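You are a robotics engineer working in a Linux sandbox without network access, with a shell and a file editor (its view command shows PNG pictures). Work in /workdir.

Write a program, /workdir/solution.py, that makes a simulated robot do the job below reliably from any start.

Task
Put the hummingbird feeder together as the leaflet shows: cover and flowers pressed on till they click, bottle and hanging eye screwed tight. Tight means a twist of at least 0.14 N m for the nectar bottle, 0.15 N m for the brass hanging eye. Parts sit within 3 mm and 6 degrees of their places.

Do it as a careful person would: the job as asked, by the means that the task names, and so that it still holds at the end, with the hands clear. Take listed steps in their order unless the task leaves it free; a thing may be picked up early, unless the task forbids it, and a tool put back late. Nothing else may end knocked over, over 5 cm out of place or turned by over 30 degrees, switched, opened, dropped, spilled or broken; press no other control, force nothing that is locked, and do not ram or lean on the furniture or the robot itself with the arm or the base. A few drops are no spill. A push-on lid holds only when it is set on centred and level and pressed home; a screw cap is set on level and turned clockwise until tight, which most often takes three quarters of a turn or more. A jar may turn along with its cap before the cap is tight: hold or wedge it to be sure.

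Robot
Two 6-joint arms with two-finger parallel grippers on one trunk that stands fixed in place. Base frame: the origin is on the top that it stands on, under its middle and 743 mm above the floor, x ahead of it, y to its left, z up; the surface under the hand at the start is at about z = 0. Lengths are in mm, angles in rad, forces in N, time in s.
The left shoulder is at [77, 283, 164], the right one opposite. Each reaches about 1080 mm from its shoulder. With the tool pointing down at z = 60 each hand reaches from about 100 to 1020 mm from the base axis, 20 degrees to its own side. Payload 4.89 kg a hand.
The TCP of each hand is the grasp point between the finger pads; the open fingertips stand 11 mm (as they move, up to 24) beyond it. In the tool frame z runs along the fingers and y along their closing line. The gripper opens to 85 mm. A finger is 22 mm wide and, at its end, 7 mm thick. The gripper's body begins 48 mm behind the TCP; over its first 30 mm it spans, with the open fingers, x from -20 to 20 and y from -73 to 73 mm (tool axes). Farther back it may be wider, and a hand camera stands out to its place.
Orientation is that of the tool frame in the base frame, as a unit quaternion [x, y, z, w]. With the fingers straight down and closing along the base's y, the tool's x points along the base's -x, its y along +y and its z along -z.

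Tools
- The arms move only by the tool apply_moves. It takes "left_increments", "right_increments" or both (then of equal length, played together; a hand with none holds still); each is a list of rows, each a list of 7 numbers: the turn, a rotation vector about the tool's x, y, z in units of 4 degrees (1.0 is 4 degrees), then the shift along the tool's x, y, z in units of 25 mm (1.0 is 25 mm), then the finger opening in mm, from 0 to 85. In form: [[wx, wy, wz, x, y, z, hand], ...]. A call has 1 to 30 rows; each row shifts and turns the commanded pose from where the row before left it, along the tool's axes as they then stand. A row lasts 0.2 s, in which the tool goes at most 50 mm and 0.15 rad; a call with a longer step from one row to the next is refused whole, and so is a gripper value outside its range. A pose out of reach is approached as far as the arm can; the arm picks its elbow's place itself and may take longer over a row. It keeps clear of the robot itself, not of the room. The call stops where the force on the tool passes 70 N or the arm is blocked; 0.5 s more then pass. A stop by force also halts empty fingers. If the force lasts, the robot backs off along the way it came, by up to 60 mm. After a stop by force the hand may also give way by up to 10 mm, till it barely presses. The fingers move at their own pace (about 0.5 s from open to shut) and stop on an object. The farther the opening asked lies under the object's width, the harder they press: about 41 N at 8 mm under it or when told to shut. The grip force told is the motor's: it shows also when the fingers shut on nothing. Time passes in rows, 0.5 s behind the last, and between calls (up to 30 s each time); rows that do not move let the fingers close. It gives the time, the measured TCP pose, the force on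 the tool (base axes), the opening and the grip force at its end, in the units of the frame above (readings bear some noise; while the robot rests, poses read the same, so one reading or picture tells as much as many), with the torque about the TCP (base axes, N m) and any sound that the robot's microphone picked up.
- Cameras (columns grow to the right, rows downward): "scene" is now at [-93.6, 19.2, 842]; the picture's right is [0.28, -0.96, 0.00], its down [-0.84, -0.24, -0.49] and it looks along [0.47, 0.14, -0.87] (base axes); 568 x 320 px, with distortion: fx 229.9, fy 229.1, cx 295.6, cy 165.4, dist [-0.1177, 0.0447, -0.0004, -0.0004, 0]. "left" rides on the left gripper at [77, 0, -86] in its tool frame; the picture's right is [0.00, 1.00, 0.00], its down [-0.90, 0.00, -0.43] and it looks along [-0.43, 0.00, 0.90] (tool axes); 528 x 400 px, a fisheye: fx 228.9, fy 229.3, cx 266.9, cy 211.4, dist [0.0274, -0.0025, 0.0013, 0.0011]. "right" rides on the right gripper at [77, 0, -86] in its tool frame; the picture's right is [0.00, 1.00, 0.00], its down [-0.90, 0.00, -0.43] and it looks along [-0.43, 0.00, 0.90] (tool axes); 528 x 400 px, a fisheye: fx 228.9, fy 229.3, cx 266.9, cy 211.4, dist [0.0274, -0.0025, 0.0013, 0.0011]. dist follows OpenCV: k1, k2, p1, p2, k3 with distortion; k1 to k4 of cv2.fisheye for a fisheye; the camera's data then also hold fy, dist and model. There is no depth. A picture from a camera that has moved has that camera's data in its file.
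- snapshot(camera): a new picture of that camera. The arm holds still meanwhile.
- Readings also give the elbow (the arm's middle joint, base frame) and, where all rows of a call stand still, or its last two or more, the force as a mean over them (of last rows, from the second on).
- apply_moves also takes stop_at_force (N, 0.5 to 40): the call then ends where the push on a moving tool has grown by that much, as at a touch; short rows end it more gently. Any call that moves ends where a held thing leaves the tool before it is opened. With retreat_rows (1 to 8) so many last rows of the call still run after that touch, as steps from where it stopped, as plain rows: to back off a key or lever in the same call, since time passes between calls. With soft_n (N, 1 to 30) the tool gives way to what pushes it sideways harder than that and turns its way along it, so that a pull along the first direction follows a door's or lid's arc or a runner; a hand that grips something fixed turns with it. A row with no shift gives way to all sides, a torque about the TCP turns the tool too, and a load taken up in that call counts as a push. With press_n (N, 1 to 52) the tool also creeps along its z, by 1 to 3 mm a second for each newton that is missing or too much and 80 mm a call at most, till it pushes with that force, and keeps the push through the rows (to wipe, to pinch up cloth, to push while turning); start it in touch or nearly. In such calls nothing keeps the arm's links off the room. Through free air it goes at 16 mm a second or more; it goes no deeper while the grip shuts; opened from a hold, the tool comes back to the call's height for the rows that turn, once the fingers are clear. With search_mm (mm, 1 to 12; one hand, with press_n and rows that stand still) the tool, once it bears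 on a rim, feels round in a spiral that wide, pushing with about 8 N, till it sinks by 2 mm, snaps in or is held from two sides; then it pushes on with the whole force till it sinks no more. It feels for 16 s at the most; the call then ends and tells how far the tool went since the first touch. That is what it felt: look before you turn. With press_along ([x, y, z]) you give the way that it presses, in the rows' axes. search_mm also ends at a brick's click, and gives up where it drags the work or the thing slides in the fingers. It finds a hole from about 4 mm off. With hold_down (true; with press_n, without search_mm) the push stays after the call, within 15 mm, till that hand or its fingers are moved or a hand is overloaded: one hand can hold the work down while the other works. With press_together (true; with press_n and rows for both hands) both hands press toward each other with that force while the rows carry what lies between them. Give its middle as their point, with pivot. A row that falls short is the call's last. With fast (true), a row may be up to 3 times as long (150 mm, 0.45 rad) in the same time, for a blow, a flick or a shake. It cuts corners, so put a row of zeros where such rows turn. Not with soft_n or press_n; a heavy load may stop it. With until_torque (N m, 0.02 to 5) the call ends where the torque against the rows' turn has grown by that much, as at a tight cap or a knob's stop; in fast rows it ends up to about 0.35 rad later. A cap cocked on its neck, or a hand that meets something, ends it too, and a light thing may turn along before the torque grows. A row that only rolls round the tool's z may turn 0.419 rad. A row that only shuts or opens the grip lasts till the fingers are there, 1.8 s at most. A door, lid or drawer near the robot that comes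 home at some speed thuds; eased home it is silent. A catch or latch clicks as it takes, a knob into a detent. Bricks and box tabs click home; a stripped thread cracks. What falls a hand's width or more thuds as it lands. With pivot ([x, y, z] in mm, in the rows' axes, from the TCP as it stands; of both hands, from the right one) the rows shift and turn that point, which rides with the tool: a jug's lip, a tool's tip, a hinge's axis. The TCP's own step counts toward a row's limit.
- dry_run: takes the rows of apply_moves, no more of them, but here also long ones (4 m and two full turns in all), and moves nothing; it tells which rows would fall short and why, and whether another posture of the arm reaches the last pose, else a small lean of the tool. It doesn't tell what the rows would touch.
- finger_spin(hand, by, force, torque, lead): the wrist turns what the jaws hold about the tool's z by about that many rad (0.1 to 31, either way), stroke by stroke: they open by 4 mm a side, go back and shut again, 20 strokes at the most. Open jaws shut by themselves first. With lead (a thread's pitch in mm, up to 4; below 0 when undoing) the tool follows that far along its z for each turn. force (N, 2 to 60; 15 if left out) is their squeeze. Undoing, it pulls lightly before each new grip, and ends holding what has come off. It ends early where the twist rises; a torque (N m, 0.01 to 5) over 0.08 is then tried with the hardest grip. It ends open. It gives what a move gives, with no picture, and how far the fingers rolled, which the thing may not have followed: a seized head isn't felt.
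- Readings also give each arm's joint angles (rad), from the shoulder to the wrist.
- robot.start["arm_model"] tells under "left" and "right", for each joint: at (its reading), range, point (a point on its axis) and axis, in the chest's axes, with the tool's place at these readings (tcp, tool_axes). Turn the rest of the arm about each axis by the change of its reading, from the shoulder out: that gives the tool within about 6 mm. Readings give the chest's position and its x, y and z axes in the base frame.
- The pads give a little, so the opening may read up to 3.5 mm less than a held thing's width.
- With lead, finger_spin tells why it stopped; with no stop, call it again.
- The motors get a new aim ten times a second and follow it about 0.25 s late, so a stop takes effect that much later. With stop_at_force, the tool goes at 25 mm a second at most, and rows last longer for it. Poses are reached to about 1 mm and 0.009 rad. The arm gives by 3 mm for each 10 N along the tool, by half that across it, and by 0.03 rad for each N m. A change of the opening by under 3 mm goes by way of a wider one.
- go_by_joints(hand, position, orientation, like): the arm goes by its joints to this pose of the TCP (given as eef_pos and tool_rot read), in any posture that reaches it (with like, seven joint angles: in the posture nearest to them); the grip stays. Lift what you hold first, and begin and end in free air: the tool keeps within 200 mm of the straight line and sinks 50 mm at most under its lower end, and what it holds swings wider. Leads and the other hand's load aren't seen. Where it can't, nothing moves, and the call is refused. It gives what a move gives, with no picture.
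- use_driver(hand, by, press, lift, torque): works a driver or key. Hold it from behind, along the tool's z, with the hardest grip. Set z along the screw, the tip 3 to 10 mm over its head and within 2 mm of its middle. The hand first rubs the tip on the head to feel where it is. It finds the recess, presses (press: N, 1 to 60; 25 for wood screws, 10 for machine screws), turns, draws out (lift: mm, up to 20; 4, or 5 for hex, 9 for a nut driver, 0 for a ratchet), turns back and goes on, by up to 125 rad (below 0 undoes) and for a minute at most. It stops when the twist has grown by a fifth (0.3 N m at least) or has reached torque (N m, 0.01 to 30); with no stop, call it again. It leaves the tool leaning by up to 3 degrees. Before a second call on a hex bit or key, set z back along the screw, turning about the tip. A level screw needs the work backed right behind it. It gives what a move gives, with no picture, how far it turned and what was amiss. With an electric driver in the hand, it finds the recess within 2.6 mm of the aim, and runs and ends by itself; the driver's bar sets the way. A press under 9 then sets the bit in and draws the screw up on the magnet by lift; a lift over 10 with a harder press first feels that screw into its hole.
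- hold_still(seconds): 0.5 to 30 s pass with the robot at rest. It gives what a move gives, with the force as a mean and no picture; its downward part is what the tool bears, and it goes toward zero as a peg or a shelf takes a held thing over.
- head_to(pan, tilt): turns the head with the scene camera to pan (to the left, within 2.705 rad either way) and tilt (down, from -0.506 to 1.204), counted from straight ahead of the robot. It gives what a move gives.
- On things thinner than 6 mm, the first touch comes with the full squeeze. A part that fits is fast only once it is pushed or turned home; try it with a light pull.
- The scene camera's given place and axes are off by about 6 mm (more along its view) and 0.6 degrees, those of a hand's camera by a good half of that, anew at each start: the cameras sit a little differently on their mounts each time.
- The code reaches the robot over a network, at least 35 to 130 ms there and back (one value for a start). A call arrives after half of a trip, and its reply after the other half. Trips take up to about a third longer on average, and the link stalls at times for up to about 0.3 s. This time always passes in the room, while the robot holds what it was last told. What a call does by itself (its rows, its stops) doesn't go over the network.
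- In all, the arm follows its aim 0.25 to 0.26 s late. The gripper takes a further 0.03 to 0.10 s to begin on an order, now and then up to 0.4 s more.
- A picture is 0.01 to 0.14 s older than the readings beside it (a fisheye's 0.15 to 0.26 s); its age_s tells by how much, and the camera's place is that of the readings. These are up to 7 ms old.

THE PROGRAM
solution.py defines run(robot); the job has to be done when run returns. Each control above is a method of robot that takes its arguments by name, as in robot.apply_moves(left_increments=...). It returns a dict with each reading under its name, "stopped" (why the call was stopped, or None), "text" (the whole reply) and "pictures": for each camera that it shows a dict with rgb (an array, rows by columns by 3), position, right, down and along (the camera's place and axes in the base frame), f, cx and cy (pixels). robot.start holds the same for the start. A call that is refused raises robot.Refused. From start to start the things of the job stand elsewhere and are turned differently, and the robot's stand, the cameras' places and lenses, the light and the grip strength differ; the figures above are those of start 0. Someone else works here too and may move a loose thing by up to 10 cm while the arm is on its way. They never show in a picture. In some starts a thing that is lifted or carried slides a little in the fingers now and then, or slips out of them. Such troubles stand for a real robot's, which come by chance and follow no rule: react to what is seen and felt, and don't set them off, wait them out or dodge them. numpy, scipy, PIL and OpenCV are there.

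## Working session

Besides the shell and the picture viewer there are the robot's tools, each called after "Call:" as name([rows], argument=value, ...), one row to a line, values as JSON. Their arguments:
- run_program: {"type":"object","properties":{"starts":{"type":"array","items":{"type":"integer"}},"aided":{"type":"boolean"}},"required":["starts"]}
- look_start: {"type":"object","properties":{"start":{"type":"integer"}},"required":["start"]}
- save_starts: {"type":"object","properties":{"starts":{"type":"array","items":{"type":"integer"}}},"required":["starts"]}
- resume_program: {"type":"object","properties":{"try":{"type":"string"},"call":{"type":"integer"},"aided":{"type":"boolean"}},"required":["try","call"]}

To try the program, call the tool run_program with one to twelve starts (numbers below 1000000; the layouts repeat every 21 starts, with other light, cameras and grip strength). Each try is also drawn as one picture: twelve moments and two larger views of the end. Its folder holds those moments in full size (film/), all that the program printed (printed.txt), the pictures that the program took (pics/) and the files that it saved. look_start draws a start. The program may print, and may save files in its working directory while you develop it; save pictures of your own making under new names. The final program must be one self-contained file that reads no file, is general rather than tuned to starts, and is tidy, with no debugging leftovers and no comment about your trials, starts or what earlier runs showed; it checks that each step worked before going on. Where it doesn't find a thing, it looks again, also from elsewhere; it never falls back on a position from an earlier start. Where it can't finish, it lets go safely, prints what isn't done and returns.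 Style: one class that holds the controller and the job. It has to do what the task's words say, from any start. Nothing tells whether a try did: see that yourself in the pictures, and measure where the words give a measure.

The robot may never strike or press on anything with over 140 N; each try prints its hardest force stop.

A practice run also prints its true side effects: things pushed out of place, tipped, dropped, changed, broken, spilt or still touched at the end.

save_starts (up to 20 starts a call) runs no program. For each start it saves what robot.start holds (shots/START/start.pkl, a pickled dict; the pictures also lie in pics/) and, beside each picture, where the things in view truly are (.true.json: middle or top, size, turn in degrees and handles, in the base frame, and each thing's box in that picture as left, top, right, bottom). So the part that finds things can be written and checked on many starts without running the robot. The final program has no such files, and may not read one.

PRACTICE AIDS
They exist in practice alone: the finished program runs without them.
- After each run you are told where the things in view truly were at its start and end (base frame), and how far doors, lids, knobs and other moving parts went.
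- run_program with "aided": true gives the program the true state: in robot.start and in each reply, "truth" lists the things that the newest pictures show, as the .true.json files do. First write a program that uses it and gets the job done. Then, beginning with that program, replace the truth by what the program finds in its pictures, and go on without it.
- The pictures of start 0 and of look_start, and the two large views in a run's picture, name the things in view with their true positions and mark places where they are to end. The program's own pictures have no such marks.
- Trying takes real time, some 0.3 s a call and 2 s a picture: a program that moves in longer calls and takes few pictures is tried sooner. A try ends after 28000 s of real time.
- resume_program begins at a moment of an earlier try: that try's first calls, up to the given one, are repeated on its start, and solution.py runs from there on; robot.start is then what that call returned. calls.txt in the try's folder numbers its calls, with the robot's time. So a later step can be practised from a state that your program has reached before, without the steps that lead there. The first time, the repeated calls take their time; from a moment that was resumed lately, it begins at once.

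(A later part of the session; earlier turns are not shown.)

```bash
cd /workdir && cat src/g3_handling*
```

```text
    # ------------------------------------------------------------ picking up and putting down

    def grip_on(self, part):
        if part in self.feeder and part.kind in TWIST_GRIPS:
            return TWIST_GRIPS[part.kind]
        return GRIPS[part.kind][-1 if tilt_of(part.pose) > 0.3 else 0]

    def grasps(self, part, lean):
        """Tool poses (stance, offset on the pad) that hold a part with this extra lean, their costs, and the part's width."""
        tilt, bearing = tilt_of(part.pose), np.arctan2(part.pose[1, 2], part.pose[0, 2])
        height, deepest, width = self.grip_on(part)
        point, leans = apply(part.pose, height * UP), {lean, -lean}
        lowest = point[2] - deepest if tilt <= 0.3 else self.floor_at(point) + 1.8
        if tilt > 2.6:
            stances = [(yaw, way * (0.75 - lean), 0) for yaw in YAWS for way in (-1, 1)]
        elif tilt > 0.3:
            stances = [(bearing + np.pi * (way > 0), way * tilt / 2 + more, 0) for way in (-1, 1) for more in leans]
        elif part.kind == "eye":
            stances = [(yaw_of(part.pose) + half + askew, slope, 12 * abs(askew))
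                       for half in (0, np.pi) for askew in (0, -0.3, 0.3, -0.6, 0.6) for slope in leans]
        else:
            stances = [(yaw, slope, 0) for yaw in YAWS for slope in leans]
        poses, costs = [], []
        for (yaw, slope, cost), side in itertools.product(stances, (0, -4, 4, -7, 7)):
            axes = fingers_down(yaw, slope)
            corner = 11 * abs(axes[2, 0]) + side * axes[2, 0]
            depth = min(deepest, (point[2] - lowest - corner) / np.cos(slope))
            sound = depth > -1 and abs(slope) < 1.1 and (slope or not side or part.kind not in PITCH)
            poses.append(frame(point - axes @ [side, 0, fingertip(width) - depth], axes))
            costs.append(cost + 0.5 * abs(side) + 0.6 * (deepest - depth) if sound else np.inf)
        return np.reshape(poses, (-1, 5, 4, 4)), np.reshape(costs, (-1, 5)), width

    def best_grasp(self, part, hands):
        """The hand, pose, opening and width of the roomiest grasp among those that lean least, or None."""
        for squeeze, lean in [*itertools.product((0.0, SQUEEZE), (0.0, 0.2, 0.4, 0.6)), (SQUEEZE, 0.8), (SQUEEZE, 1.0)]:
            poses, costs, width = self.grasps(part, lean)
            ways = poses[:, :, None] @ np.array([frame(-back * UP) for back in (0, 15, 40, HOVER)])
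            options, efforts = [], {}
            for hand in hands:
                room = self.workable(hand, ways[:, 0, ::3].reshape(-1, 4, 4), -50.0, width + 15, squeeze).reshape(-1, 2).min(1)
                for tool_z in part.shunned[hand]:
                    room[poses[:, 0, :3, 2] @ tool_z > 0.985] = -1
                roll = self.roll(hand, poses[:, 0])
                effort = 0.5 * abs(roll - self.roll(hand)) + 0.5 * abs(roll) + 3 * hands.index(hand) - 0.1 * np.minimum(room, 12)
                efforts[hand] = np.where(room >= 0, effort, np.inf)
            for extra in (15, 9):
                opening = max(width, 27 if part.kind == "eye" else 15) + extra
                balls = placed_balls(ways.reshape(-1, 4, 4), hand_balls(opening)).reshape(costs.size, -1, 4)
                room = self.room_from_things(balls, [part]).reshape(costs.shape)
                own = distance_to(part.kind, apply(inverse(part.pose), balls[..., :3])) - balls[..., 3]
                fits = (room > 1) & (own.min(1).reshape(costs.shape) > -0.5)
                for hand in hands:
                    cost = np.where(fits, costs + efforts[hand][:, None] - 1.5 * np.minimum(room, 5) - 0.2 * extra, np.inf)
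                    options.append((cost.min(), hand, poses.reshape(-1, 4, 4)[cost.argmin()], opening, width))
            cost, *choice = min(options, key=lambda option: option[0])
            if cost < np.inf:
                return choice
        return None

    def find(self, part):
        """Chooses a hand for a loose part and finds the part with its camera. Gives the hand and its view."""
        hands = sorted(HANDS, key=lambda hand: (hand not in self.calibrated, hand == "left"))
        choice = self.best_grasp(part, hands)
        hand = choice[0] if choice else min(HANDS, key=lambda hand: abs(np.linalg.norm(part.pose[:3, 3] - self.shoulder[hand]) - 550))
        self.calibrate(hand)
        middle, size = middle_of(part.kind, part.pose), extent(part.kind)[1]
        roll = 1.3 * (part.tries % 3 - 1) * bool(part.tries)
        for distance, slant, aside, reach in ((165 + size, 0.8, 0, 130), (300 + size, 0.5, 0.9, 170), (380 + size, 0.45, -1.5, 400)):
            views = self.look_at(hand, middle, distance, slant, roll + aside)
            if views and self.recognise(part, views, reach):
                if tilt_of(part.pose) > 0.3:
                    views += self.look_at(hand, middle_of(part.kind, part.pose), 165 + size, 0.5, self.roll(hand) - 1.6 * np.sign(self.roll(hand)))
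                    self.recognise(part, views, 30)
                return hand, views
        self.survey()
        raise RuntimeError(f"the {NAMES[part.kind]} had to be searched for")

    def hover(self, part):
        """Brings an open hand over a loose part, measuring it until the grasp stands firm. Gives that grasp."""
        hand, views = self.find(part)
        for number in range(5):
            choice = self.best_grasp(part, [hand])
            if choice is None:
                part.shunned[hand].clear()
                raise RuntimeError(f"no room to grip the {NAMES[part.kind]}")
            _, grasp, opening, _ = choice
            above = grasp @ frame(-HOVER * UP)
            change = inverse(self.tool(hand)) @ above
            if abs(self.command[hand] - opening) > 1:
                self.fingers(hand, opening)
            there = number and np.linalg.norm(change[:3, 3]) < 12 and np.linalg.norm(turn_vector(change[:3, :3])) < 0.6
            if there:
                if np.linalg.norm(change[:3, 3]) > 4 or np.linalg.norm(turn_vector(change[:3, :3])) > 0.1:
                    self.move(hand, above)
                if self.in_reach(hand, straight(above, grasp)):
                    return choice
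            if there or not self.travel(hand, above, [grasp]):
                part.shunned[hand].append(grasp[:3, 2])
                raise RuntimeError(f"no way to the {NAMES[part.kind]}")
            view = self.look(hand)
            views = (views[:2] if self.shows(part, view) > 0.25 else []) + [view]
            if not self.recognise(part, views, 30 if len(views) > 1 else 150):
                raise RuntimeError(f"the {NAMES[part.kind]} is no longer where it was")
            for block in self.of_kind("block"):
                if distance_to("block", apply(inverse(block.pose), part.pose[:3, 3])) < 60:
                    self.refine(block, views, self.others(block))
        raise RuntimeError(f"the {NAMES[part.kind]} does not show clearly")

    def grip(self, part, hand, grasp, opening, width):
        """Goes in from the hovering pose and shuts the fingers on a part."""
        for back, step, within in ((20, 8.0, 1.6), (0, 4.0, 0.9)):
            if self.move(hand, grasp @ frame(-back * UP), step, stop_at_force=4.0):
                self.back_off(hand)
                raise RuntimeError(f"the fingers met something on the way to the {NAMES[part.kind]}")
            self.settle(hand, grasp @ frame(-back * UP), within)
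        self.shut(hand, width)
        if not max(width - 4, 2.0) < self.width(hand) < width + 3.5:
            self.fingers(hand, opening)
            self.back_off(hand)
            raise RuntimeError(f"the fingers did not shut on the {NAMES[part.kind]}")
        part.hand, part.width, part.opening, part.seated, self.held = hand, self.width(hand), opening, part in self.feeder, part
        part.grip = self.grip_on(part)[0] * UP
        self.square(part)

    def square(self, part):
        """Notes how a part sits in the hand, given that the pads have centred it and lined it up."""
        pose = inverse(self.tool(part.hand)) @ part.pose
        along = unit(pose[:3, 2] * [1, 0, 1])
        across = unit(pose[:3, 1] - along * (along @ pose[:3, 1]))
        if part.kind == "eye" and part.width < 12:
            across = np.array([0, np.sign(across[1]), 0])
        axes = np.column_stack([np.cross(across, along), across, along])
        part.in_hand = frame(apply(pose, part.grip) * [1, 0, 1] - axes @ part.grip, axes)

    def carried(self):
        """Pose of the held part. Raises an error if it has turned in the fingers or left them."""
        part, width = self.held, self.width(self.held.hand)
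        part.pose = self.tool(part.hand) @ part.in_hand
        if width < 2.0:
            self.held, self.dropped = None, part
            raise RuntimeError(f"the {NAMES[part.kind]} slipped out of the fingers")
        if width < part.width - 3.5:
            part.width = width
            raise RuntimeError(f"the {NAMES[part.kind]} turned in the fingers")
        return part.pose

    def fit_held(self, view):
        """Measures how the held part sits in the hand, as it may have slid or swung. Tells whether it was made out."""
        part = self.held
        grip = apply(inverse(view["tool"]) @ self.carried(), part.grip)
        pads = view["tool"] @ frame([*grip[:2], np.clip(grip[2], 13, 20)])

        def fit_from(slide, swing):
            start = pads @ frame(axes=turn([0, swing, 0])) @ inverse(pads) @ shifted(part.pose, -slide * UP)
            trial, spread = SimpleNamespace(kind=part.kind, pose=start), [0.9, 0.4, 1.5, 0.001, 0.05 if swing else 0.001, 0.01]
            agreement = fit_edges([dict(view)], [([trial], pads, spread)], [], [0.8, 0, 0, 0, 0, 0], (8, 5, 3, 2, 1.5, 1.5))
            moved, swung = abs(trial.pose[2, 3] - part.pose[2, 3]), tilt_of(inverse(part.pose) @ trial.pose)
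            doubt = 0.07 + 0.1 * swung + (swung < 0.03) if swing else 0.0
            return agreement - 0.03 * min(moved, 2.5) - 0.002 * moved - doubt, slide, trial.pose

        slides = np.arange(0, ROD_SLIDE + 5, 4) if part.kind == "bottle" else np.arange(-12, 13, 3)
        trials = [fit_from(slide, 0) for slide in slides]
        merit, slide, _ = max(trials, key=lambda trial: trial[0])
        slides = () if part.kind == "flower" else (slide,) if merit > 0.42 else (slide, *slides[::2])
        trials += [fit_from(slide, swing) for slide in slides for swing in np.arange(-6.5, 7) * 0.13]
        merit, _, pose = max(trials, key=lambda trial: trial[0])
        if merit > 0.25:
            part.pose, part.in_hand = pose, inverse(view["tool"]) @ pose
        return merit > 0.25

    def lift(self, by):
        self.move(self.held.hand, shifted(self.tool(self.held.hand), by * UP), 6.0)
        self.carried()

    def lower(self, pose, force, step):
        """Lowers the held part towards a pose until it bears on something. Gives the pose it has then."""
        part = self.held
        self.play(part.hand, straight(self.tool(part.hand), pose @ inverse(part.in_hand), step), stop_at_force=force)
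        return self.carried()

    def let_go(self):
        part, self.held = self.held, None
        self.release(part)
        self.back_off(part.hand)

    @contextlib.contextmanager
    def supposing(self, things):
        """Meanwhile plans are made as if these were the things on the table."""
        things, self.things = self.things, things
        try:
            yield
        finally:
            self.things = things

    def at_turn_of(self, part):
        """The things as they will be when the parts that go on before this one are on the feeder."""
        foot, earlier = self.feeder[0].pose, ORDER[:ORDER.index(part.kind)]
        stack = [SimpleNamespace(kind=kind, pose=shifted(foot, FITS[kind][3] * UP)) for kind in earlier if kind != "flower"]
        return [thing for thing in self.things if thing.kind not in earlier] + stack

    def free_spots(self, part):
        """Places where the held part could be set down, round the feeder or where parts have stood. The handiest come first."""
        middle, size = extent(part.kind)
        spots = np.vstack([self.feeder[0].pose[:3, 3] + radius * heading(YAWS) for radius in (150, 185, 220)] + self.vacated)
        space = np.min([distance_to(thing.kind, apply(inverse(thing.pose), spots + 12 * UP)) for thing in self.others(part)], 0)
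        for shoulder in self.shoulder.values() if part.kind == "bottle" else ():
            space = np.minimum(space, np.linalg.norm((spots - shoulder)[:, :2], axis=1) - SHOULDER_SWEEP + 45)
        space -= min(size, 72)
        roomy = space >= min(12, np.sort(space)[-4])
        spots, space = spots[roomy], space[roomy]
        over = [frame(spot + (2 * middle[2] + 40) * UP, fingers_down(yaw, lean))
                for spot in spots for yaw in YAWS[::3] for lean in (0, 0.7)]
        with self.supposing(self.at_turn_of(part)):
            handy = (self.workable(part.hand, np.array(over), 0.0, 60.0) > 5).reshape(-1, 16).mean(1)
        used = sum(np.linalg.norm(spots - spot, axis=1) < 50 for spot in part.spots)
        far = np.linalg.norm(spots - part.pose[:3, 3], axis=1)
        return spots[np.argsort(far - 6 * np.minimum(space, 70) - 1200 * handy + 200 * used)]

    def put_on(self, spot, lean, for_standing_up=False):
        """Sets the held part down on a spot with this lean of the fingers, if there is room. Tells whether it did."""
        part, hand = self.held, self.held.hand
        tips = apply(inverse(part.in_hand), [[edge, 0, fingertip(part.width)] for edge in (-11, 11)])
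        points = np.vstack([tips] + [cloud for _, cloud in solids(part.kind)])
        poses = np.array([frame([*(spot - axes @ extent(part.kind)[0])[:2], -(points @ axes[2]).min()], axes)
                          for axes in (fingers_down(yaw, lean) @ part.in_hand[:3, :3] for yaw in YAWS)])
        tools = poses @ inverse(part.in_hand)
        near, above = shifted(tools, 8 * UP), shifted(tools, 40 * UP)
        room = np.min([self.workable(hand, each, 3.0, part.opening) for each in (near, above, tools @ frame(-HOVER * UP))], 0)
        if for_standing_up:
            steep = np.array([self.grasps(SimpleNamespace(kind=part.kind, pose=pose), 0.0)[0][0, 0] for pose in poses])
            room = np.minimum(room, np.max([self.workable(each, shifted(steep, 6 * UP), 3.0, 42.0) for each in HANDS], 0))
        for k in [k for k in np.argsort(abs(self.roll(hand, tools) - self.roll(hand))) if room[k] >= 0][:6:3]:
            if self.travel(hand, above[k], [tools[k]]):
                self.move(hand, near[k], 8.0, stop_at_force=4.0)
                self.settle(hand, near[k])
                self.lower(shifted(poses[k], -12 * UP), 2.5, 0.7)
                part.spots.append(spot)
                self.let_go()
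                return True
        return False

    def put_down(self):
        """Sets the held part on a free spot: upright if the hand can turn it so, or else lying, ready to be stood up."""
        part = self.held
        self.fit_held(self.look(part.hand))
        lean, spots = np.arctan2(-part.in_hand[0, 2], -part.in_hand[2, 2]), self.free_spots(part)[:20]
        manners = [(lean, False)] if abs(lean) < (1.35 if part.kind == "bottle" else 1.15) else []
        if abs(lean) > 0.6 and "tipped" in SHAPES[part.kind]:
            manners += [(np.clip(lean - np.sign(lean) * np.pi / 2, -0.8, 0.8), choosy) for choosy in (True, False)]
        if not any(self.put_on(spot, *manner) for manner in manners or [(np.sign(lean), False)] for spot in spots):
            raise RuntimeError(f"no free spot for the {NAMES[part.kind]}")

    def pick_up(self, part):
        """Grips a loose part, lifts it clear and draws back the way the hand came."""
        try:
            self.grip(part, *self.hover(part))
            self.vacated.append(middle_of(part.kind, part.pose) * [1, 1, 0])
            raised = shifted(self.tool(part.hand), (12 + self.floor_at(part.pose[:3, 3]) + ROD_SLIDE * (part.kind == "bottle")) * UP)
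            self.play(part.hand, [*straight(self.tool(part.hand), raised, 6.0), *straight(raised, raised @ frame(-55 * UP), 12.0)])
            self.carried()
        except RuntimeError:
            part.tries += 1
            raise

    def reach_over(self, hand, poses):
        """Brings the shut fingers to the handiest of these poses, each 9 mm over a spot to press on. Gives that pose or None."""
        self.fingers(hand, 0)
        room = np.minimum(self.workable(hand, poses, 0.0), self.workable(hand, shifted(poses, -9 * UP), -15.0))
        room[self.workable(hand, poses @ frame(-HOVER * UP), 8.0) < 0] = -1
        for k in [k for k in np.argsort(0.5 * abs(self.roll(hand, poses)) - np.minimum(room, 8)) if room[k] >= 0][:6]:
            if self.travel(hand, poses[k] @ frame(-HOVER * UP), [poses[k]]):
                if self.move(hand, poses[k], 8.0, stop_at_force=3.0):
                    return self.back_off(hand)
                self.settle(hand, poses[k], 1.0)
                return poses[k]
        return None

    def drag(self, part):
        """Presses a fingertip on a loose part and pulls it the way that is most open."""
        hand, _ = self.find(part)
        spot = patch_of(part.kind, part.pose)
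        spot[2] = max(apply(part.pose, cloud)[:, 2].max() for _, cloud in solids(part.kind))
        pose = self.reach_over(hand, np.array([fingertip_over(spot, yaw, lean) for yaw in YAWS for lean in (-0.4, 0, 0.4)]))
        if pose is None:
            raise RuntimeError(f"no way to the {NAMES[part.kind]}")
        pulls = 50 * heading(YAWS)
        ends = np.array([shifted(pose, pull) for pull in pulls])
        points = np.vstack([apply(part.pose, cloud[::4]) for _, cloud in solids(part.kind)]) + pulls[:, None]
        space = np.min([distance_to(thing.kind, apply(inverse(thing.pose), points)).min(1) for thing in self.others(part)], 0)
        pull = pulls[np.argmax(np.minimum(space, 2 * self.workable(hand, ends, -30.0) - 30))]
        if self.move(hand, shifted(pose, -14 * UP), 0.8, stop_at_force=3.0):
            self.move(hand, shifted(self.tool(hand), pull), 3.0, stop_at_force=10.0)
            part.pose = shifted(part.pose, pull)
        self.back_off(hand)
        self.fingers(hand, 42)

    def make_room(self, part):
        """Moves away a loose part that keeps the hands from this one, or else drags this one into the open."""
        neighbours = [other for other in self.others(part) if other.kind in ORDER and other not in self.feeder]
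        for other in sorted(neighbours, key=lambda other: gap(other.pose, part.pose))[:3]:
            with self.supposing(self.others(other)):
                freed = self.best_grasp(part, HANDS)
            if freed and self.best_grasp(other, HANDS):
                self.pick_up(other)
                return self.put_down()
        if part.kind != "bottle" or tilt_of(part.pose) > 0.3:
            self.drag(part)

    def next_part(self, kind):
        """The loose part of this kind that is to be taken next. Searches the table if none is known."""
        if not self.loose(kind):
            self.survey()
        if not self.loose(kind):
            raise RuntimeError(f"no {NAMES[kind]} was found")
        part = min(self.loose(kind), key=lambda part: (part.tries, gap(part.pose, self.feeder[0].pose)))
        if part.tries and not self.best_grasp(part, HANDS):
            self.make_room(part)
        return part

    def set_out(self, kind):
        """Moves a part to a handy spot if it will be hard to get at once the feeder stands tall."""
        part = self.next_part(kind)
        with self.supposing(self.at_turn_of(part)):
            choice = self.best_grasp(part, HANDS)
        if not choice or np.pi - tilt_of(choice[1]) > (0.1 if kind in PITCH else 0.25):
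            self.pick_up(part)
            self.put_down()

    def fetch(self, kind):
        """Ends with a part of this kind hanging straight in the fingers. Sets it down first if it cannot be held so."""
        part = self.next_part(kind)
        for lean in (0.1,) * 5 if kind in PITCH else (0.25, 0.25, 0.45, 0.45, 0.45):
            self.pick_up(part)
            if np.pi - tilt_of(part.in_hand) < lean and tilt_of(part.pose) < 0.15:
                return part
            self.put_down()
        part.tries += 1
        raise RuntimeError(f"the {NAMES[kind]} does not stay upright")
```

```bash
cd /workdir && cat src/g4_job*
```

```text
    # ------------------------------------------------------------ putting parts on

    def seats(self, kind):
        """Poses in which a part of this kind is home on the feeder as it now stands."""
        base, places, spins = self.feeder[:2][-1].pose, [np.zeros(3)], YAWS[::6] if kind == "cover" else YAWS
        if kind == "flower":
            filled = [thing.pose[:3, 3] for thing in self.feeder if thing.kind == "flower"]
            places = [hole for hole in HOLES if all(np.linalg.norm(apply(base, hole) - flower) > 25 for flower in filled)]
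        elif kind in ("roof", "cup", "eye"):
            places = [apply(inverse(base) @ thing.pose, 192 * UP) for thing in self.feeder if thing.kind == "bottle"] or places
        return np.array([frame([*apply(base, place)[:2], FITS[kind][3]], turn(UP * (yaw_of(base) + spin)))
                         for place in places for spin in spins])

    def over_seat(self, part):
        return min(gap(seat, part.pose) for seat in self.seats(part.kind)) < 8

    def bring(self, part):
        """Carries the held part to the feeder, measures both, and holds the part over its seat. Gives that seat."""
        hand, (rim, _, _, home) = part.hand, FITS[part.kind]
        aside = 45 + max(radius for radius, _ in SHAPES[part.kind]["profile"])
        for number in range(4):
            tools = self.seats(part.kind) @ inverse(part.in_hand)
            clear = self.feeder_top() + 22 - home
            rise = max(clear + ROD_SLIDE * (part.kind == "bottle"), self.feeder_top() + 0.9 * aside - tools[0, 2, 3]) + 50 * number
            lookouts = shifted(tools, rise * UP) @ frame([-aside, 0, 0])
            room = np.minimum(self.workable(hand, tools, 0.5, part.width + 8), self.workable(hand, lookouts))
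            cost = abs(self.roll(hand, tools) - (2.6 if part.kind in PITCH else self.roll(hand) / 2)) - 0.5 * np.minimum(room, 6)
            for k in [k for k in np.argsort(cost) if room[k] >= 0][:4]:
                if self.travel(hand, lookouts[k], [tools[k]]):
                    break
            else:
                raise RuntimeError(f"no way to the feeder with the {NAMES[part.kind]}")
            view = self.look(hand)
            if not self.fit_held(view) or np.pi - tilt_of(part.in_hand) > (0.12 if part.kind in PITCH else 0.5):
                raise RuntimeError(f"the {NAMES[part.kind]} has turned in the fingers")
            if self.fit_feeder([view]):
                seat = self.seats(part.kind)[k]
                tool = seat @ inverse(part.in_hand)
                if gap(tool, tools[k]) < 30 and np.linalg.norm(turn_vector(tool[:3, :3] @ tools[k][:3, :3].T)) < 0.35:
                    self.move(hand, shifted(tool, clear * UP), 15.0)
                    self.carried()
                    return seat
        raise RuntimeError("the feeder is not to be seen")

    def hold_at(self, pose):
        """Brings the held part's foot over the place of this pose."""
        part = self.held
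        for _ in range(3):
            error = (pose - self.carried())[:3, 3]
            if np.linalg.norm(error * [1, 1, 0.3]) < 0.45 * FITS[part.kind][2]:
                return
            self.move(part.hand, pose @ inverse(part.in_hand), 6.0, stop_at_force=4.0)

    def tap(self, part, aim, depth):
        """Lowers the held part from this pose until it touches, by this depth at most. Gives its pose then."""
        self.hold_at(aim)
        force = 4.0 if part.kind in SNAPS else 2.5
        return self.lower(shifted(self.carried(), (aim[2, 3] - depth - part.pose[2, 3]) * UP), force, 0.8)

    def feel_in(self, part, seat):
        """Taps the held part on the likeliest spots round its seat. Tells whether it sank in, and else lifts it clear."""
        rim, sink, capture, home = FITS[part.kind]
        spots = np.stack(np.meshgrid(*[np.arange(-4, 4.1, 0.25)] * 2), -1).reshape(-1, 2)
        belief = (1 + (spots ** 2).sum(1) / 2.5) ** -3
        catches = np.exp(-(np.linalg.norm(spots[:, None] - spots, axis=-1) / capture) ** 4)
        start = rim + 5
        if part.kind == "eye":
            rim = self.tap(part, shifted(seat, [4, 0, start - home]), 10)[2, 3]
            start = rim + 2.5
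        for _ in range(12):
            if part.pose[2, 3] < start:
                self.lift(start - part.pose[2, 3])
            pose = self.tap(part, shifted(seat, [*spots[np.argmax(catches @ belief)], start - home]), start - rim + sink + 2.5)
            apart = np.linalg.norm(spots - (pose - seat)[:2, 3], axis=1) / capture
            if pose[2, 3] < rim - 0.6 * sink:
                part.axis = seat[:2, 3] + np.average(spots, 0, belief / (1 + (apart / 1.4) ** 6))
                return True
            if pose[2, 3] > rim + 8:
                break
            belief *= 1 - 0.85 * np.exp(-apart ** 4)
            rim = max(rim, pose[2, 3] - 0.3)
            start = rim + 2.5
        self.lift(max(self.feeder_top() - part.pose[2, 3], 0) + 22)
        return False

    def clicked(self, part):
        return part.kind in SNAPS and "snap" in self.sounds[part.heard:]

    def sprung(self):
        """Whether a snap joint was heard to spring open and not to take again."""
        pops = self.sounds.count("pop")
        return pops > 0 and self.sounds.count("snap") - pops < sum(thing.kind in SNAPS for thing in self.feeder)

    def press(self, part):
        """Lowers the held part to its seat. Pushes harder each time until it clicks, if it is to click."""
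        home = FITS[part.kind][3]
        for force in (4.0, 5.5, 7.0, 9.0) if part.kind in SNAPS else (2.5,):
            if self.carried()[2, 3] > home + 8:
                self.lower(shifted(part.pose, (home + 5 - part.pose[2, 3]) * UP), 2.5, 2.0)
            self.lower(shifted(part.pose, (home - 6 - part.pose[2, 3]) * UP), force, 0.5)
            if part.kind not in SNAPS or self.clicked(part) and part.pose[2, 3] < home + 2.5:
                return
            self.lift(1.0)

    def twist(self, part, angle, **options):
        """Turns the held part clockwise about the thread's axis, as far as one call can."""
        pose = self.carried()
        angles = yaw_of(pose) - np.linspace(0, angle, int(angle / 0.135) + 2)[1:31]
        poses = [frame([*part.axis, pose[2, 3]], turn(UP * each)) @ inverse(part.in_hand) for each in angles]
        self.play(part.hand, poses, **options)
        self.carried()

    def bear_down(self, part, push, angle=0.0):
        """Pushes on the held part, yielding sideways, and turns it a little by the wrist alone. Gives the torque against that."""
        rows = [[0, 0, float(np.degrees(angle) / 8), 0, 0, 0, 0]] * (2 if angle else 3)
        self.call("apply_moves", **{part.hand + "_increments": rows}, press_n=push, soft_n=1.0)
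        self.carried()
        return self.reading[part.hand + "_ft_torque"][2]

    def wind_back(self, part, firmly):
        """Lets go of a part that is being screwed on, turns the wrist back and takes hold again.

        The eye's ring can also be turned between fingers that stay a little apart, which does not rock the feeder.
        """
        hand, (height, depth, width) = part.hand, TWIST_GRIPS[part.kind]
        if part.grip[2] == height and not part.slack:
            self.bear_down(part, 4.0)
        back = np.pi * (self.roll(hand) < -0.7) + part.slack * firmly if part.kind == "eye" else max(2.75 - self.roll(hand), 0)
        axes, count = turn(UP * (yaw_of(self.tool(hand)) + np.pi + back)), int(back / 0.35) + 1
        part.level = np.clip(self.carried()[2, 3] - 0.5 * bool(part.slack), FITS[part.kind][3], part.level)
        part.grip, part.opening, part.slack = height * UP, 42.0, 0.0 if firmly else 0.26
        part.in_hand = inverse(frame((height - depth + fingertip(width)) * UP, fingers_down(0)))
        self.release(part)
        self.fingers(hand, 76)
        self.call("apply_moves", **{hand + "_increments": [[0, 0, -np.degrees(back) / 4 / count, 0, 0, 0, 76]] * count})
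        if not (any(self.fit_feeder([self.look(hand)]) for _ in range(2)) and self.over_seat(part)):
            raise RuntimeError(f"the feeder has shifted under the {NAMES[part.kind]}")
        part.axis = self.seats(part.kind)[0, :2, 3]
        self.settle(hand, frame([*part.axis, part.level], axes) @ inverse(part.in_hand), 0.7 if firmly else 1.2)
        if firmly:
            self.shut(hand, width)
        else:
            self.fingers(hand, width + 12, width + 6)
        part.width = self.width(hand) if firmly else width

    def screw(self, part):
        """Turns the held part, stroke by stroke until it resists and then in short steps. Tells whether it got tight.

        A push from above keeps the dish from turning along. The turning ends at once if a snap joint springs open.
        """
        hand, torques, turned = part.hand, [], 0.0
        self.square(part)
        part.level, part.slack = self.carried()[2, 3], 0.0
        while turned < 2 * np.pi * (2 + 6 / PITCH[part.kind]) and len(torques) < 30 and self.sounds.count("pop") == self.mended:
            before = self.roll(hand)
            if before < -2.5 or torques and part.slack or part.grip[2] != TWIST_GRIPS[part.kind][0]:
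                self.wind_back(part, bool(torques) or part.kind != "eye")
            elif torques:
                torques.append(self.bear_down(part, 4.0 + 0.15 * max(len(torques) - 12, 0), 0.06))
            else:
                options = dict(until_torque=0.06) if part.slack else dict(until_torque=0.08, press_n=2.5)
                self.twist(part, before + 2.75, **options)
                torques = [0.0] * bool(self.reading["stopped"] or part.slack and turned > 8 * np.pi)
            turned += max(before - self.roll(hand), 0.06)
            if sum(sorted(torques[-6:])[-3:]) > 3 * TIGHT:
                return True
            if len(torques) > 4 and np.mean(torques[-4:]) < 0.05:
                torques = []
        return False

    def poke(self, hand, spots):
        """Presses lightly with the shut fingers on one of these spots of the feeder, reaching in from the side."""
        bearings = np.arctan2(*(self.feeder[0].pose[:3, 3] - spots).T[1::-1])
        pose = self.reach_over(hand, np.array([fingertip_over(spot, bearing + aside, lean) for spot, bearing in zip(spots, bearings)
                                               for lean in (0.6, 0.8, 0.95) for aside in (0.0, -0.4, 0.4)]))
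        if pose is not None:
            for force in (4.0, 7.0):
                if self.sprung():
                    self.move(hand, shifted(pose, -15 * UP), 0.6, stop_at_force=force)
                    self.move(hand, shifted(self.tool(hand), 4 * UP))
            self.back_off(hand)

    def snap_back(self, hand):
        """Presses on the cover, and then on each flower, until a joint that has sprung open clicks again."""
        self.calibrate(hand)
        self.view_feeder(hand, 40, 200 + self.feeder_top() / 3, 0.8, 0.0)
        between = apply(self.feeder[1].pose, HOLES @ turn(UP * np.pi / 4))
        for spots in [between] + [apply(thing.pose, [15.5 * UP]) for thing in self.feeder if thing.kind == "flower"]:
            if self.sprung():
                self.poke(hand, spots)
        self.fingers(hand, 42)

    def mend(self, anyway=False):
        """Presses home again what has sprung open since the last time."""
        for hand in ("right", "left"):
            if self.sprung() and (anyway or self.sounds.count("pop") > self.mended):
                self.attempt(2, self.snap_back, hand)
        self.mended = self.sounds.count("pop")

    def inspect(self, part):
        """Looks at a part that was put on and measures how high it sits. Tells whether it is on the feeder."""
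        home, left_at = FITS[part.kind][3], part.pose[2, 3]
        part.pose = frame(min(self.seats(part.kind), key=lambda seat: gap(seat, part.pose))[:3, 3], turn(UP * yaw_of(part.pose)))
        self.feeder.append(part)
        for roll in (self.roll(part.hand) / 2, 2.0, -2.0):
            views = self.view_feeder(part.hand, middle_of(part.kind, part.pose)[2], 170 + extent(part.kind)[1], 0.8, roll)
            trials = []
            for above in {0, 3, max(round(left_at - home), 0)}:
                trial = SimpleNamespace(kind=part.kind, pose=shifted(part.pose, above * UP))
                agreement = fit_edges(views, [([trial], frame(trial.pose[:3, 3]), [0.2, 0.2, 3, 0, 0, 0])], self.others(part))
                trials.append((agreement * (self.shows(trial, views[0]) > 0.2), trial.pose[2, 3]))
            if max(trials)[0] > 0.3:
                part.pose[2, 3] = max(trials)[1]
                return True
        self.feeder.remove(part)
        part.pose = frame(part.pose[:3, 3] * [1, 1, 0])
        return False

    def grip_again(self, part):
        """Takes hold of a part that is on the feeder but not yet home."""
        choice = self.best_grasp(part, [part.hand])
        if choice:
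            self.fingers(part.hand, choice[2])
        if not (choice and self.travel(part.hand, choice[1] @ frame(-HOVER * UP)) and self.fit_feeder([self.look(part.hand)])):
            raise RuntimeError(f"no way back to the {NAMES[part.kind]}")
        self.grip(part, *(self.best_grasp(part, [part.hand]) or choice))
        self.feeder.remove(part)
        part.axis = part.pose[:2, 3]

    def mount(self, kind):
        """Puts one part on the feeder, makes it fast, and checks by ear and by sight that it is home."""
        self.mend()
        part, fresh = self.feeder[-1], self.feeder[-1].fast
        if fresh:
            part = self.fetch(kind)
            part.heard = len(self.sounds)
            part.seated = any(self.feel_in(part, self.bring(part)) for _ in range(3))
            if not part.seated:
                raise RuntimeError(f"the {NAMES[kind]} does not go in")
        else:
            self.grip_again(part)
        if kind in PITCH:
            taken = self.screw(part)
        else:
            self.press(part)
            taken = kind not in SNAPS or self.clicked(part)
        leeway = 2.0 if not self.clicked(part) else 5.0 if part.pose[2, 3] < FITS[kind][3] + 2.5 else 3.0
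        part.opening = part.width + 8 if kind == "flower" else part.opening
        self.let_go()
        if not self.inspect(part):
            raise RuntimeError(f"the {NAMES[kind]} did not stay on")
        part.fast = (taken or kind in SNAPS and not fresh) and part.pose[2, 3] < FITS[kind][3] + leeway
        if not part.fast:
            raise RuntimeError(f"the {NAMES[kind]} is not home yet")
        if not taken:
            print(f"The {NAMES[kind]} looks home, but was not heard to click.")
        part.pose[2, 3] = FITS[kind][3]

    def free_hand(self, anywhere):
        """Sets down what is held, on a free spot or else right where it is. A part that is in its seat stays there."""
        if self.held and not self.held.seated:
            if not anywhere:
                over_feeder = gap(self.carried(), self.feeder[0].pose) < 60
                self.lift(max(self.feeder_top() + 20 - self.held.pose[2, 3], 0) * over_feeder)
                return self.put_down()
            self.lower(shifted(self.held.pose, -(self.held.pose[2, 3] + 20) * UP), 3.0, 4.0)
        part, self.held, self.dropped = self.held or self.dropped, None, None
        if part:
            self.release(part)
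            self.back_off(part.hand)
            if not ((part.seated or self.over_seat(part)) and self.inspect(part)):
                part.pose = frame(part.pose[:3, 3] * [1, 1, 0])

    def recover(self):
        """Leaves the hands empty and free after a step that went wrong."""
        for number in range(5):
            try:
                return self.free_hand(anywhere=number > 2)
            except self.troubles as trouble:
                print(f"While setting a part down: {trouble}")

    def attempt(self, times, step, *arguments):
        """Tries a step until it works. Tells whether it did."""
        for _ in range(times):
            try:
                step(*arguments)
                return True
            except self.troubles as trouble:
                print(f"Trying again: {trouble}")
                self.recover()
        return False

    def assemble(self):
        if not self.attempt(2, self.survey):
            raise RuntimeError("no part is on, as the table could not be looked over")
        for number, kind in enumerate(ORDER):
            for later in ORDER[number + 1:] if kind == "bottle" else ():
                self.attempt(3, self.set_out, later)
            if not self.attempt(8, self.mount, kind):
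                raise RuntimeError("still to go on: " + ", ".join(NAMES[kind] for kind in ORDER[number:]))
        self.mend(anyway=True)
        if self.sprung():
            raise RuntimeError("all parts are on, but a snap joint has sprung open")

    def run(self):
        try:
            self.assemble()
            print("The feeder is put together.")
        except self.troubles as trouble:
            print(f"Not done: {trouble}")
        for hand in HANDS:
            self.attempt(2, self.park, hand)


def run(robot):
    FeederJob(robot).run()
```

```bash
cd /workdir && grep -h "INSPECT" runs/046_start118/log.txt | cut -c1-170; echo; for s in 112 113 114 115 116 117 119 120 121 122 123; do echo -n "$s: "; grep -h INSPECT runs/046_start$s/log.txt | grep -o "\[(.*" | tr -d "()[]' " | sed 's/dish,//;s/cover,//' | tr '\n' ' '; echo; done
```

```text
151s r303 c57 p18 INSPECT cover True 0.3 err(0.8 0.5 -0.3) t0 dyaw-2 [('dish', -98.0), ('cover', 87.0)]
195s r358 c80 p22 INSPECT flower True 2.1 err(-1.1 0.6 1.3) t0 [('dish', -98.0), ('cover', 87.0)]
242s r419 c104 p26 INSPECT flower True 0.7 err(1.1 -0.4 -0.1) t0 [('dish', -99.0), ('cover', 86.0)]
285s r472 c124 p30 INSPECT flower True -0.7 err(0.9 -1.0 -1.4) t0 [('dish', -99.0), ('cover', 86.0)]
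330s r525 c145 p34 INSPECT flower True 0.3 err(0.2 0.5 -0.4) t0 [('dish', -99.0), ('cover', 86.0)]
491s r750 c222 p45 INSPECT bottle True 0.1 err(0.6 0.7 0.1) t0 [('dish', -110.0), ('cover', 75.0)]
572s r854 c257 p53 INSPECT roof True -0.1 err(0.4 -0.0 -0.9) t0 [('dish', -110.0), ('cover', 75.0)]
638s r936 c286 p57 INSPECT cup True -0.2 err(0.3 0.5 0.3) t0 [('dish', -110.0), ('cover', 75.0)]
836s r1203 c393 p71 INSPECT eye True -0.3 err(0.5 0.0 -1.3) t0 dyaw-14 [('dish', -123.0), ('cover', 62.0)]

112: -90.0,0.0 -90.0,0.0 -90.0,0.0 -90.0,0.0 -90.0,0.0 -90.0,0.0 -90.0,0.0 -102.0,-12.0 -102.0,-12.0 -102.0,-12.0 -104.0,-14.0 
113: -85.0,-175.0 -85.0,-175.0 -86.0,-176.0 -86.0,-176.0 -86.0,-176.0 -97.0,173.0 -97.0,173.0 -97.0,173.0 -98.0,172.0 
114: -90.0,0.0 -90.0,0.0 -90.0,0.0 -90.0,0.0 -90.0,0.0 -100.0,-10.0 -100.0,-10.0 -100.0,-10.0 -108.0,-18.0 
115: -88.0,-180.0 -87.0,-179.0 -87.0,-179.0 -87.0,-179.0 -87.0,-179.0 -116.0,152.0 -116.0,152.0 -116.0,152.0 -131.0,137.0 
116: -90.0,-90.0 -90.0,-90.0 -90.0,-90.0 -90.0,-90.0 -90.0,-90.0 -94.0,-94.0 -94.0,-94.0 -94.0,-94.0 -100.0,-100.0 
117: -6.0,-96.0 -6.0,-96.0 -6.0,-96.0 -6.0,-96.0 -6.0,-96.0 -13.0,-103.0 -13.0,-103.0 -13.0,-103.0 -13.0,-103.0 -16.0,-106.0 
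119: 44.0,-45.0 44.0,-45.0 44.0,-46.0 43.0,-46.0 44.0,-46.0 39.0,-50.0 39.0,-50.0 39.0,-50.0 36.0,-53.0 
120: 142.0,52.0 142.0,53.0 142.0,53.0 143.0,53.0 143.0,53.0 143.0,53.0 125.0,35.0 125.0,35.0 125.0,35.0 112.0,23.0 
121: 94.0,-85.0 94.0,-85.0 95.0,-85.0 95.0,-85.0 95.0,-85.0 85.0,-95.0 85.0,-95.0 85.0,-95.0 85.0,-95.0 73.0,-107.0 
122: 87.0,87.0 88.0,88.0 88.0,88.0 88.0,88.0 87.0,87.0 85.0,85.0 85.0,85.0 85.0,85.0 80.0,80.0 
123: 41.0,40.0 41.0,40.0 40.0,40.0 40.0,39.0 40.0,40.0 17.0,16.0 17.0,16.0 17.0,16.0 1.0,0.0 
```

```bash
cd /workdir && grep -A22 "GRIP eye" runs/046_start117/log.txt | head -28 | cut -c1-150; echo ------; grep -A22 "GRIP eye" runs/046_start121/log.txt | head -24 | cut -c1-150; echo -----;  grep -A16 "GRIP bottle" runs/046_start120/log.txt | head -24 | cut -c1-150
```

```text
606s r864 c287 p55 GRIP eye right w5.9 lean0 roll0.8 (0.7 0.0 12.8)
624s r893 c292 p56  held eye shift (0.1 0.0 -0.0) deg (0.0 0.0 0.0) err(-0.2 -0.4 -1.1) t0 dyaw0
624s r894 c292 p56  feeder True (221.5 140.9) moved1.6 err(-1.5 -0.1 -0.6) t0 dyaw0 rod(221.6 141.8)
626s r897 c293 p56 FEEL eye (221.6 141.8 219.5)
632s r904 c296 p56   low f2.5 (224.1 142.3 226.4) stop (0.0 0.2 -0.7)
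638s r913 c301 p56 HEARD ['pop']
638s r913 c301 p56   low f2.5 (222.4 142.1 225.0) stop (-0.5 -0.4 -0.5)
644s r923 c306 p56   low f2.5 (220.8 140.8 224.3) stop (0.4 -0.1 -0.8)
653s r931 c310 p57  feeder True (221.3 142.1) moved1.3 err(-0.7 1.1 -1.6) t0 dyaw0 rod(221.3 143.0)
653s r931 c310 p57 INSPECT eye True 3.3 err(0.4 2.0 -2.7) t0 dyaw0 [('dish', -13.0), ('cover', -103.0)]
Trying again: the hanging eye is not home yet
657s r937 c312 p58  feeder True (221.9 141.8) moved0.7 err(-0.1 0.8 -1.6) t0 dyaw0 rod(222.0 143.7)
673s r948 c317 p58 HEARD ['snap']
676s r950 c319 p58 NOTE poke right 4 False
684s r958 c323 p59  feeder True (222.2 140.5) moved1.3 err(0.2 -0.5 -0.6) t0 dyaw-1 rod(222.1 142.7)
692s r963 c326 p59 GRIP eye right w6.1 lean0 roll-0.5 (0.1 0.0 12.8)
696s r971 c327 p59   tw 2.22 roll-2.75 T0.02 (222.1 141.4 222.5) (-0.4 -0.9 2.6) 
697s r973 c328 p59   tw 0.00 roll-2.75 T0.00 (222.1 141.4 222.5) (-0.5 -0.7 4.9)
703s r980 c332 p60  feeder True (222.3 140.7) moved0.2 err(0.3 -0.3 -0.6) t0 dyaw-0 rod(222.5 142.0)
706s r982 c334 p60   wb w6 roll0.38 (222.2 141.2 222.4) (0.2 0.4 -1.0) T0.00
712s r990 c335 p60   tw 3.13 roll-2.75 T0.03 (221.7 142.4 222.6) (1.0 0.5 0.9) 
717s r995 c339 p61  feeder True (221.9 141.0) moved0.5 err(-0.1 0.0 -0.6) t0 dyaw-0 rod(222.2 141.9)
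720s r998 c341 p61   wb w6 roll0.38 (222.2 141.6 222.4) (-1.0 0.6 0.2) T0.01
726s r1007 c342 p61   tw 3.13 roll-2.75 T0.05 (221.7 141.5 222.7) (0.0 -0.3 0.1) 
731s r1013 c346 p62  feeder True (222.1 141.3) moved0.3 err(0.1 0.3 -0.6) t0 dyaw-0 rod(222.4 142.0)
733s r1015 c347 p62   wb w6 roll0.39 (222.6 141.7 222.1) (-2.0 0.5 -0.2) T-0.02
738s r1025 c348 p62   tw 3.14 roll-2.75 T0.01 (221.9 142.7 221.5) (0.3 0.5 -1.5) 
744s r1032 c352 p63  feeder True (222.3 140.7) moved0.5 err(0.3 -1.3 -0.6) t0 dyaw0 rod(222.5 141.5)
------
685s r959 c326 p63 GRIP eye right w5.9 lean0 roll-0.6 (0.4 0.0 12.3)
696s r975 c330 p64  held eye shift (-0.3 0.1 -9.6) deg (-0.0 -0.0 -0.0) err(-1.5 -0.7 10.8) t4 dyaw0
696s r976 c330 p64  feeder True (266.7 156.6) moved1.0 err(-1.3 -0.4 -0.6) t0 dyaw1 rod(266.9 156.8)
698s r978 c331 p64 FEEL eye (266.9 156.8 219.5)
700s r981 c332 p64 HEARD ['pop']
703s r986 c335 p64   low f2.5 (269.9 157.6 234.9) stop (-0.9 0.2 0.5)
707s r993 c338 p64   low f2.5 (267.0 156.8 234.5) stop (-0.4 -0.4 0.7)
712s r1001 c343 p64   low f2.5 (265.9 158.5 237.3) stop (0.6 0.0 0.8)
718s r1009 c347 p64   low f2.5 (266.4 156.4 234.4) stop (-0.4 -0.7 0.0)
726s r1019 c351 p65  feeder True (266.0 155.8) moved1.1 err(-1.0 -0.2 -0.6) t0 dyaw0 rod(266.0 155.7)
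726s r1019 c351 p65 INSPECT eye True 3.7 err(-0.8 0.0 -1.3) t0 dyaw-1 [('dish', 85.0), ('cover', -95.0)]
Trying again: the hanging eye is not home yet
730s r1024 c353 p66  feeder True (266.6 156.0) moved0.6 err(-0.4 0.0 -0.6) t0 dyaw0 rod(266.3 156.1)
742s r1035 c357 p66 HEARD ['snap']
746s r1039 c359 p66 NOTE poke right 4 False
753s r1047 c363 p67  feeder True (267.7 156.5) moved1.2 err(-0.3 -0.5 -0.6) t0 dyaw0 rod(267.5 156.5)
760s r1054 c366 p67 GRIP eye right w6.0 lean0 roll-0.6 (0.4 0.0 12.6)
764s r1065 c367 p67   tw 2.18 roll-2.75 T0.01 (268.2 157.7 222.9) (0.8 -0.6 2.4) 
765s r1067 c368 p67   tw 0.00 roll-2.75 T-0.02 (268.2 157.7 222.9) (0.2 -1.1 4.5)
771s r1075 c372 p68  feeder True (267.8 156.7) moved0.2 err(-0.2 -0.3 -0.6) t0 dyaw-0 rod(267.1 156.4)
774s r1077 c374 p68   wb w6 roll0.39 (267.4 155.8 222.8) (0.5 0.6 -0.1) T0.00
779s r1086 c375 p68   tw 3.14 roll-2.76 T0.03 (267.5 157.8 223.2) (2.3 0.9 -0.9) 
784s r1092 c379 p69  feeder True (268.3 156.6) moved0.5 err(0.3 -0.4 -0.6) t0 dyaw1 rod(267.4 156.2)
787s r1095 c381 p69   wb w6 roll0.37 (267.8 155.7 222.2) (1.6 -0.6 0.4) T0.02
-----
397s r575 c191 p39 GRIP bottle right w5.5 lean0 roll0.0 (-0.2 0.0 8.8)
407s r589 c194 p40  held bottle shift (0.5 -0.0 -0.4) deg (0.0 -0.0 0.0) err(0.1 0.7 0.3) t0
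407s r589 c194 p40  feeder True (260.0 28.6) moved1.3 err(-1.0 0.6 -0.6) t0 dyaw0
410s r593 c195 p40 FEEL bottle (260.0 28.6 34.0)
416s r600 c197 p40   low f2.5 (260.2 28.6 40.3) stop (0.3 0.7 -2.7)
420s r606 c201 p41  feeder True (259.3 28.3) moved0.7 err(-0.7 0.3 -0.6) t0 dyaw0
424s r609 c203 p41   wb w23.8 roll2.75 (259.8 27.2 40.2) (-0.3 -0.1 1.1) T0.02
431s r621 c204 p41   tw 5.50 roll-1.27 T0.01 (258.3 28.9 38.2) (-0.5 0.4 0.3) 
434s r627 c205 p41   tw 1.48 roll-2.75 T0.05 (259.6 29.3 38.2) (-0.6 1.8 0.1) 
435s r629 c206 p41   tw 0.00 roll-2.75 T-0.04 (259.3 29.0 37.7) (-1.0 2.7 5.5)
442s r638 c210 p42  feeder True (258.5 29.8) moved1.7 err(-0.5 -0.2 -0.6) t0 dyaw0
448s r644 c214 p42   wb w23.7 roll2.76 (256.9 30.5 38.0) (0.4 0.1 0.2) T0.03
454s r656 c215 p42   tw 5.51 roll-1.28 T0.02 (258.6 28.3 35.9) (-1.4 -0.9 2.2) 
457s r663 c216 p42   tw 1.47 roll-2.75 T-0.06 (257.9 30.7 35.3) (0.0 2.1 -0.2) 
458s r664 c217 p42   tw 0.00 roll-2.75 T-0.02 (258.4 30.7 35.1) (-0.5 0.3 5.5)
466s r673 c221 p43  feeder True (258.3 32.0) moved2.2 err(-0.7 0.0 -0.6) t0 dyaw-0
469s r676 c223 p43   wb w23.9 roll2.75 (258.4 32.1 34.9) (0.3 -1.4 -0.5) T0.01
```

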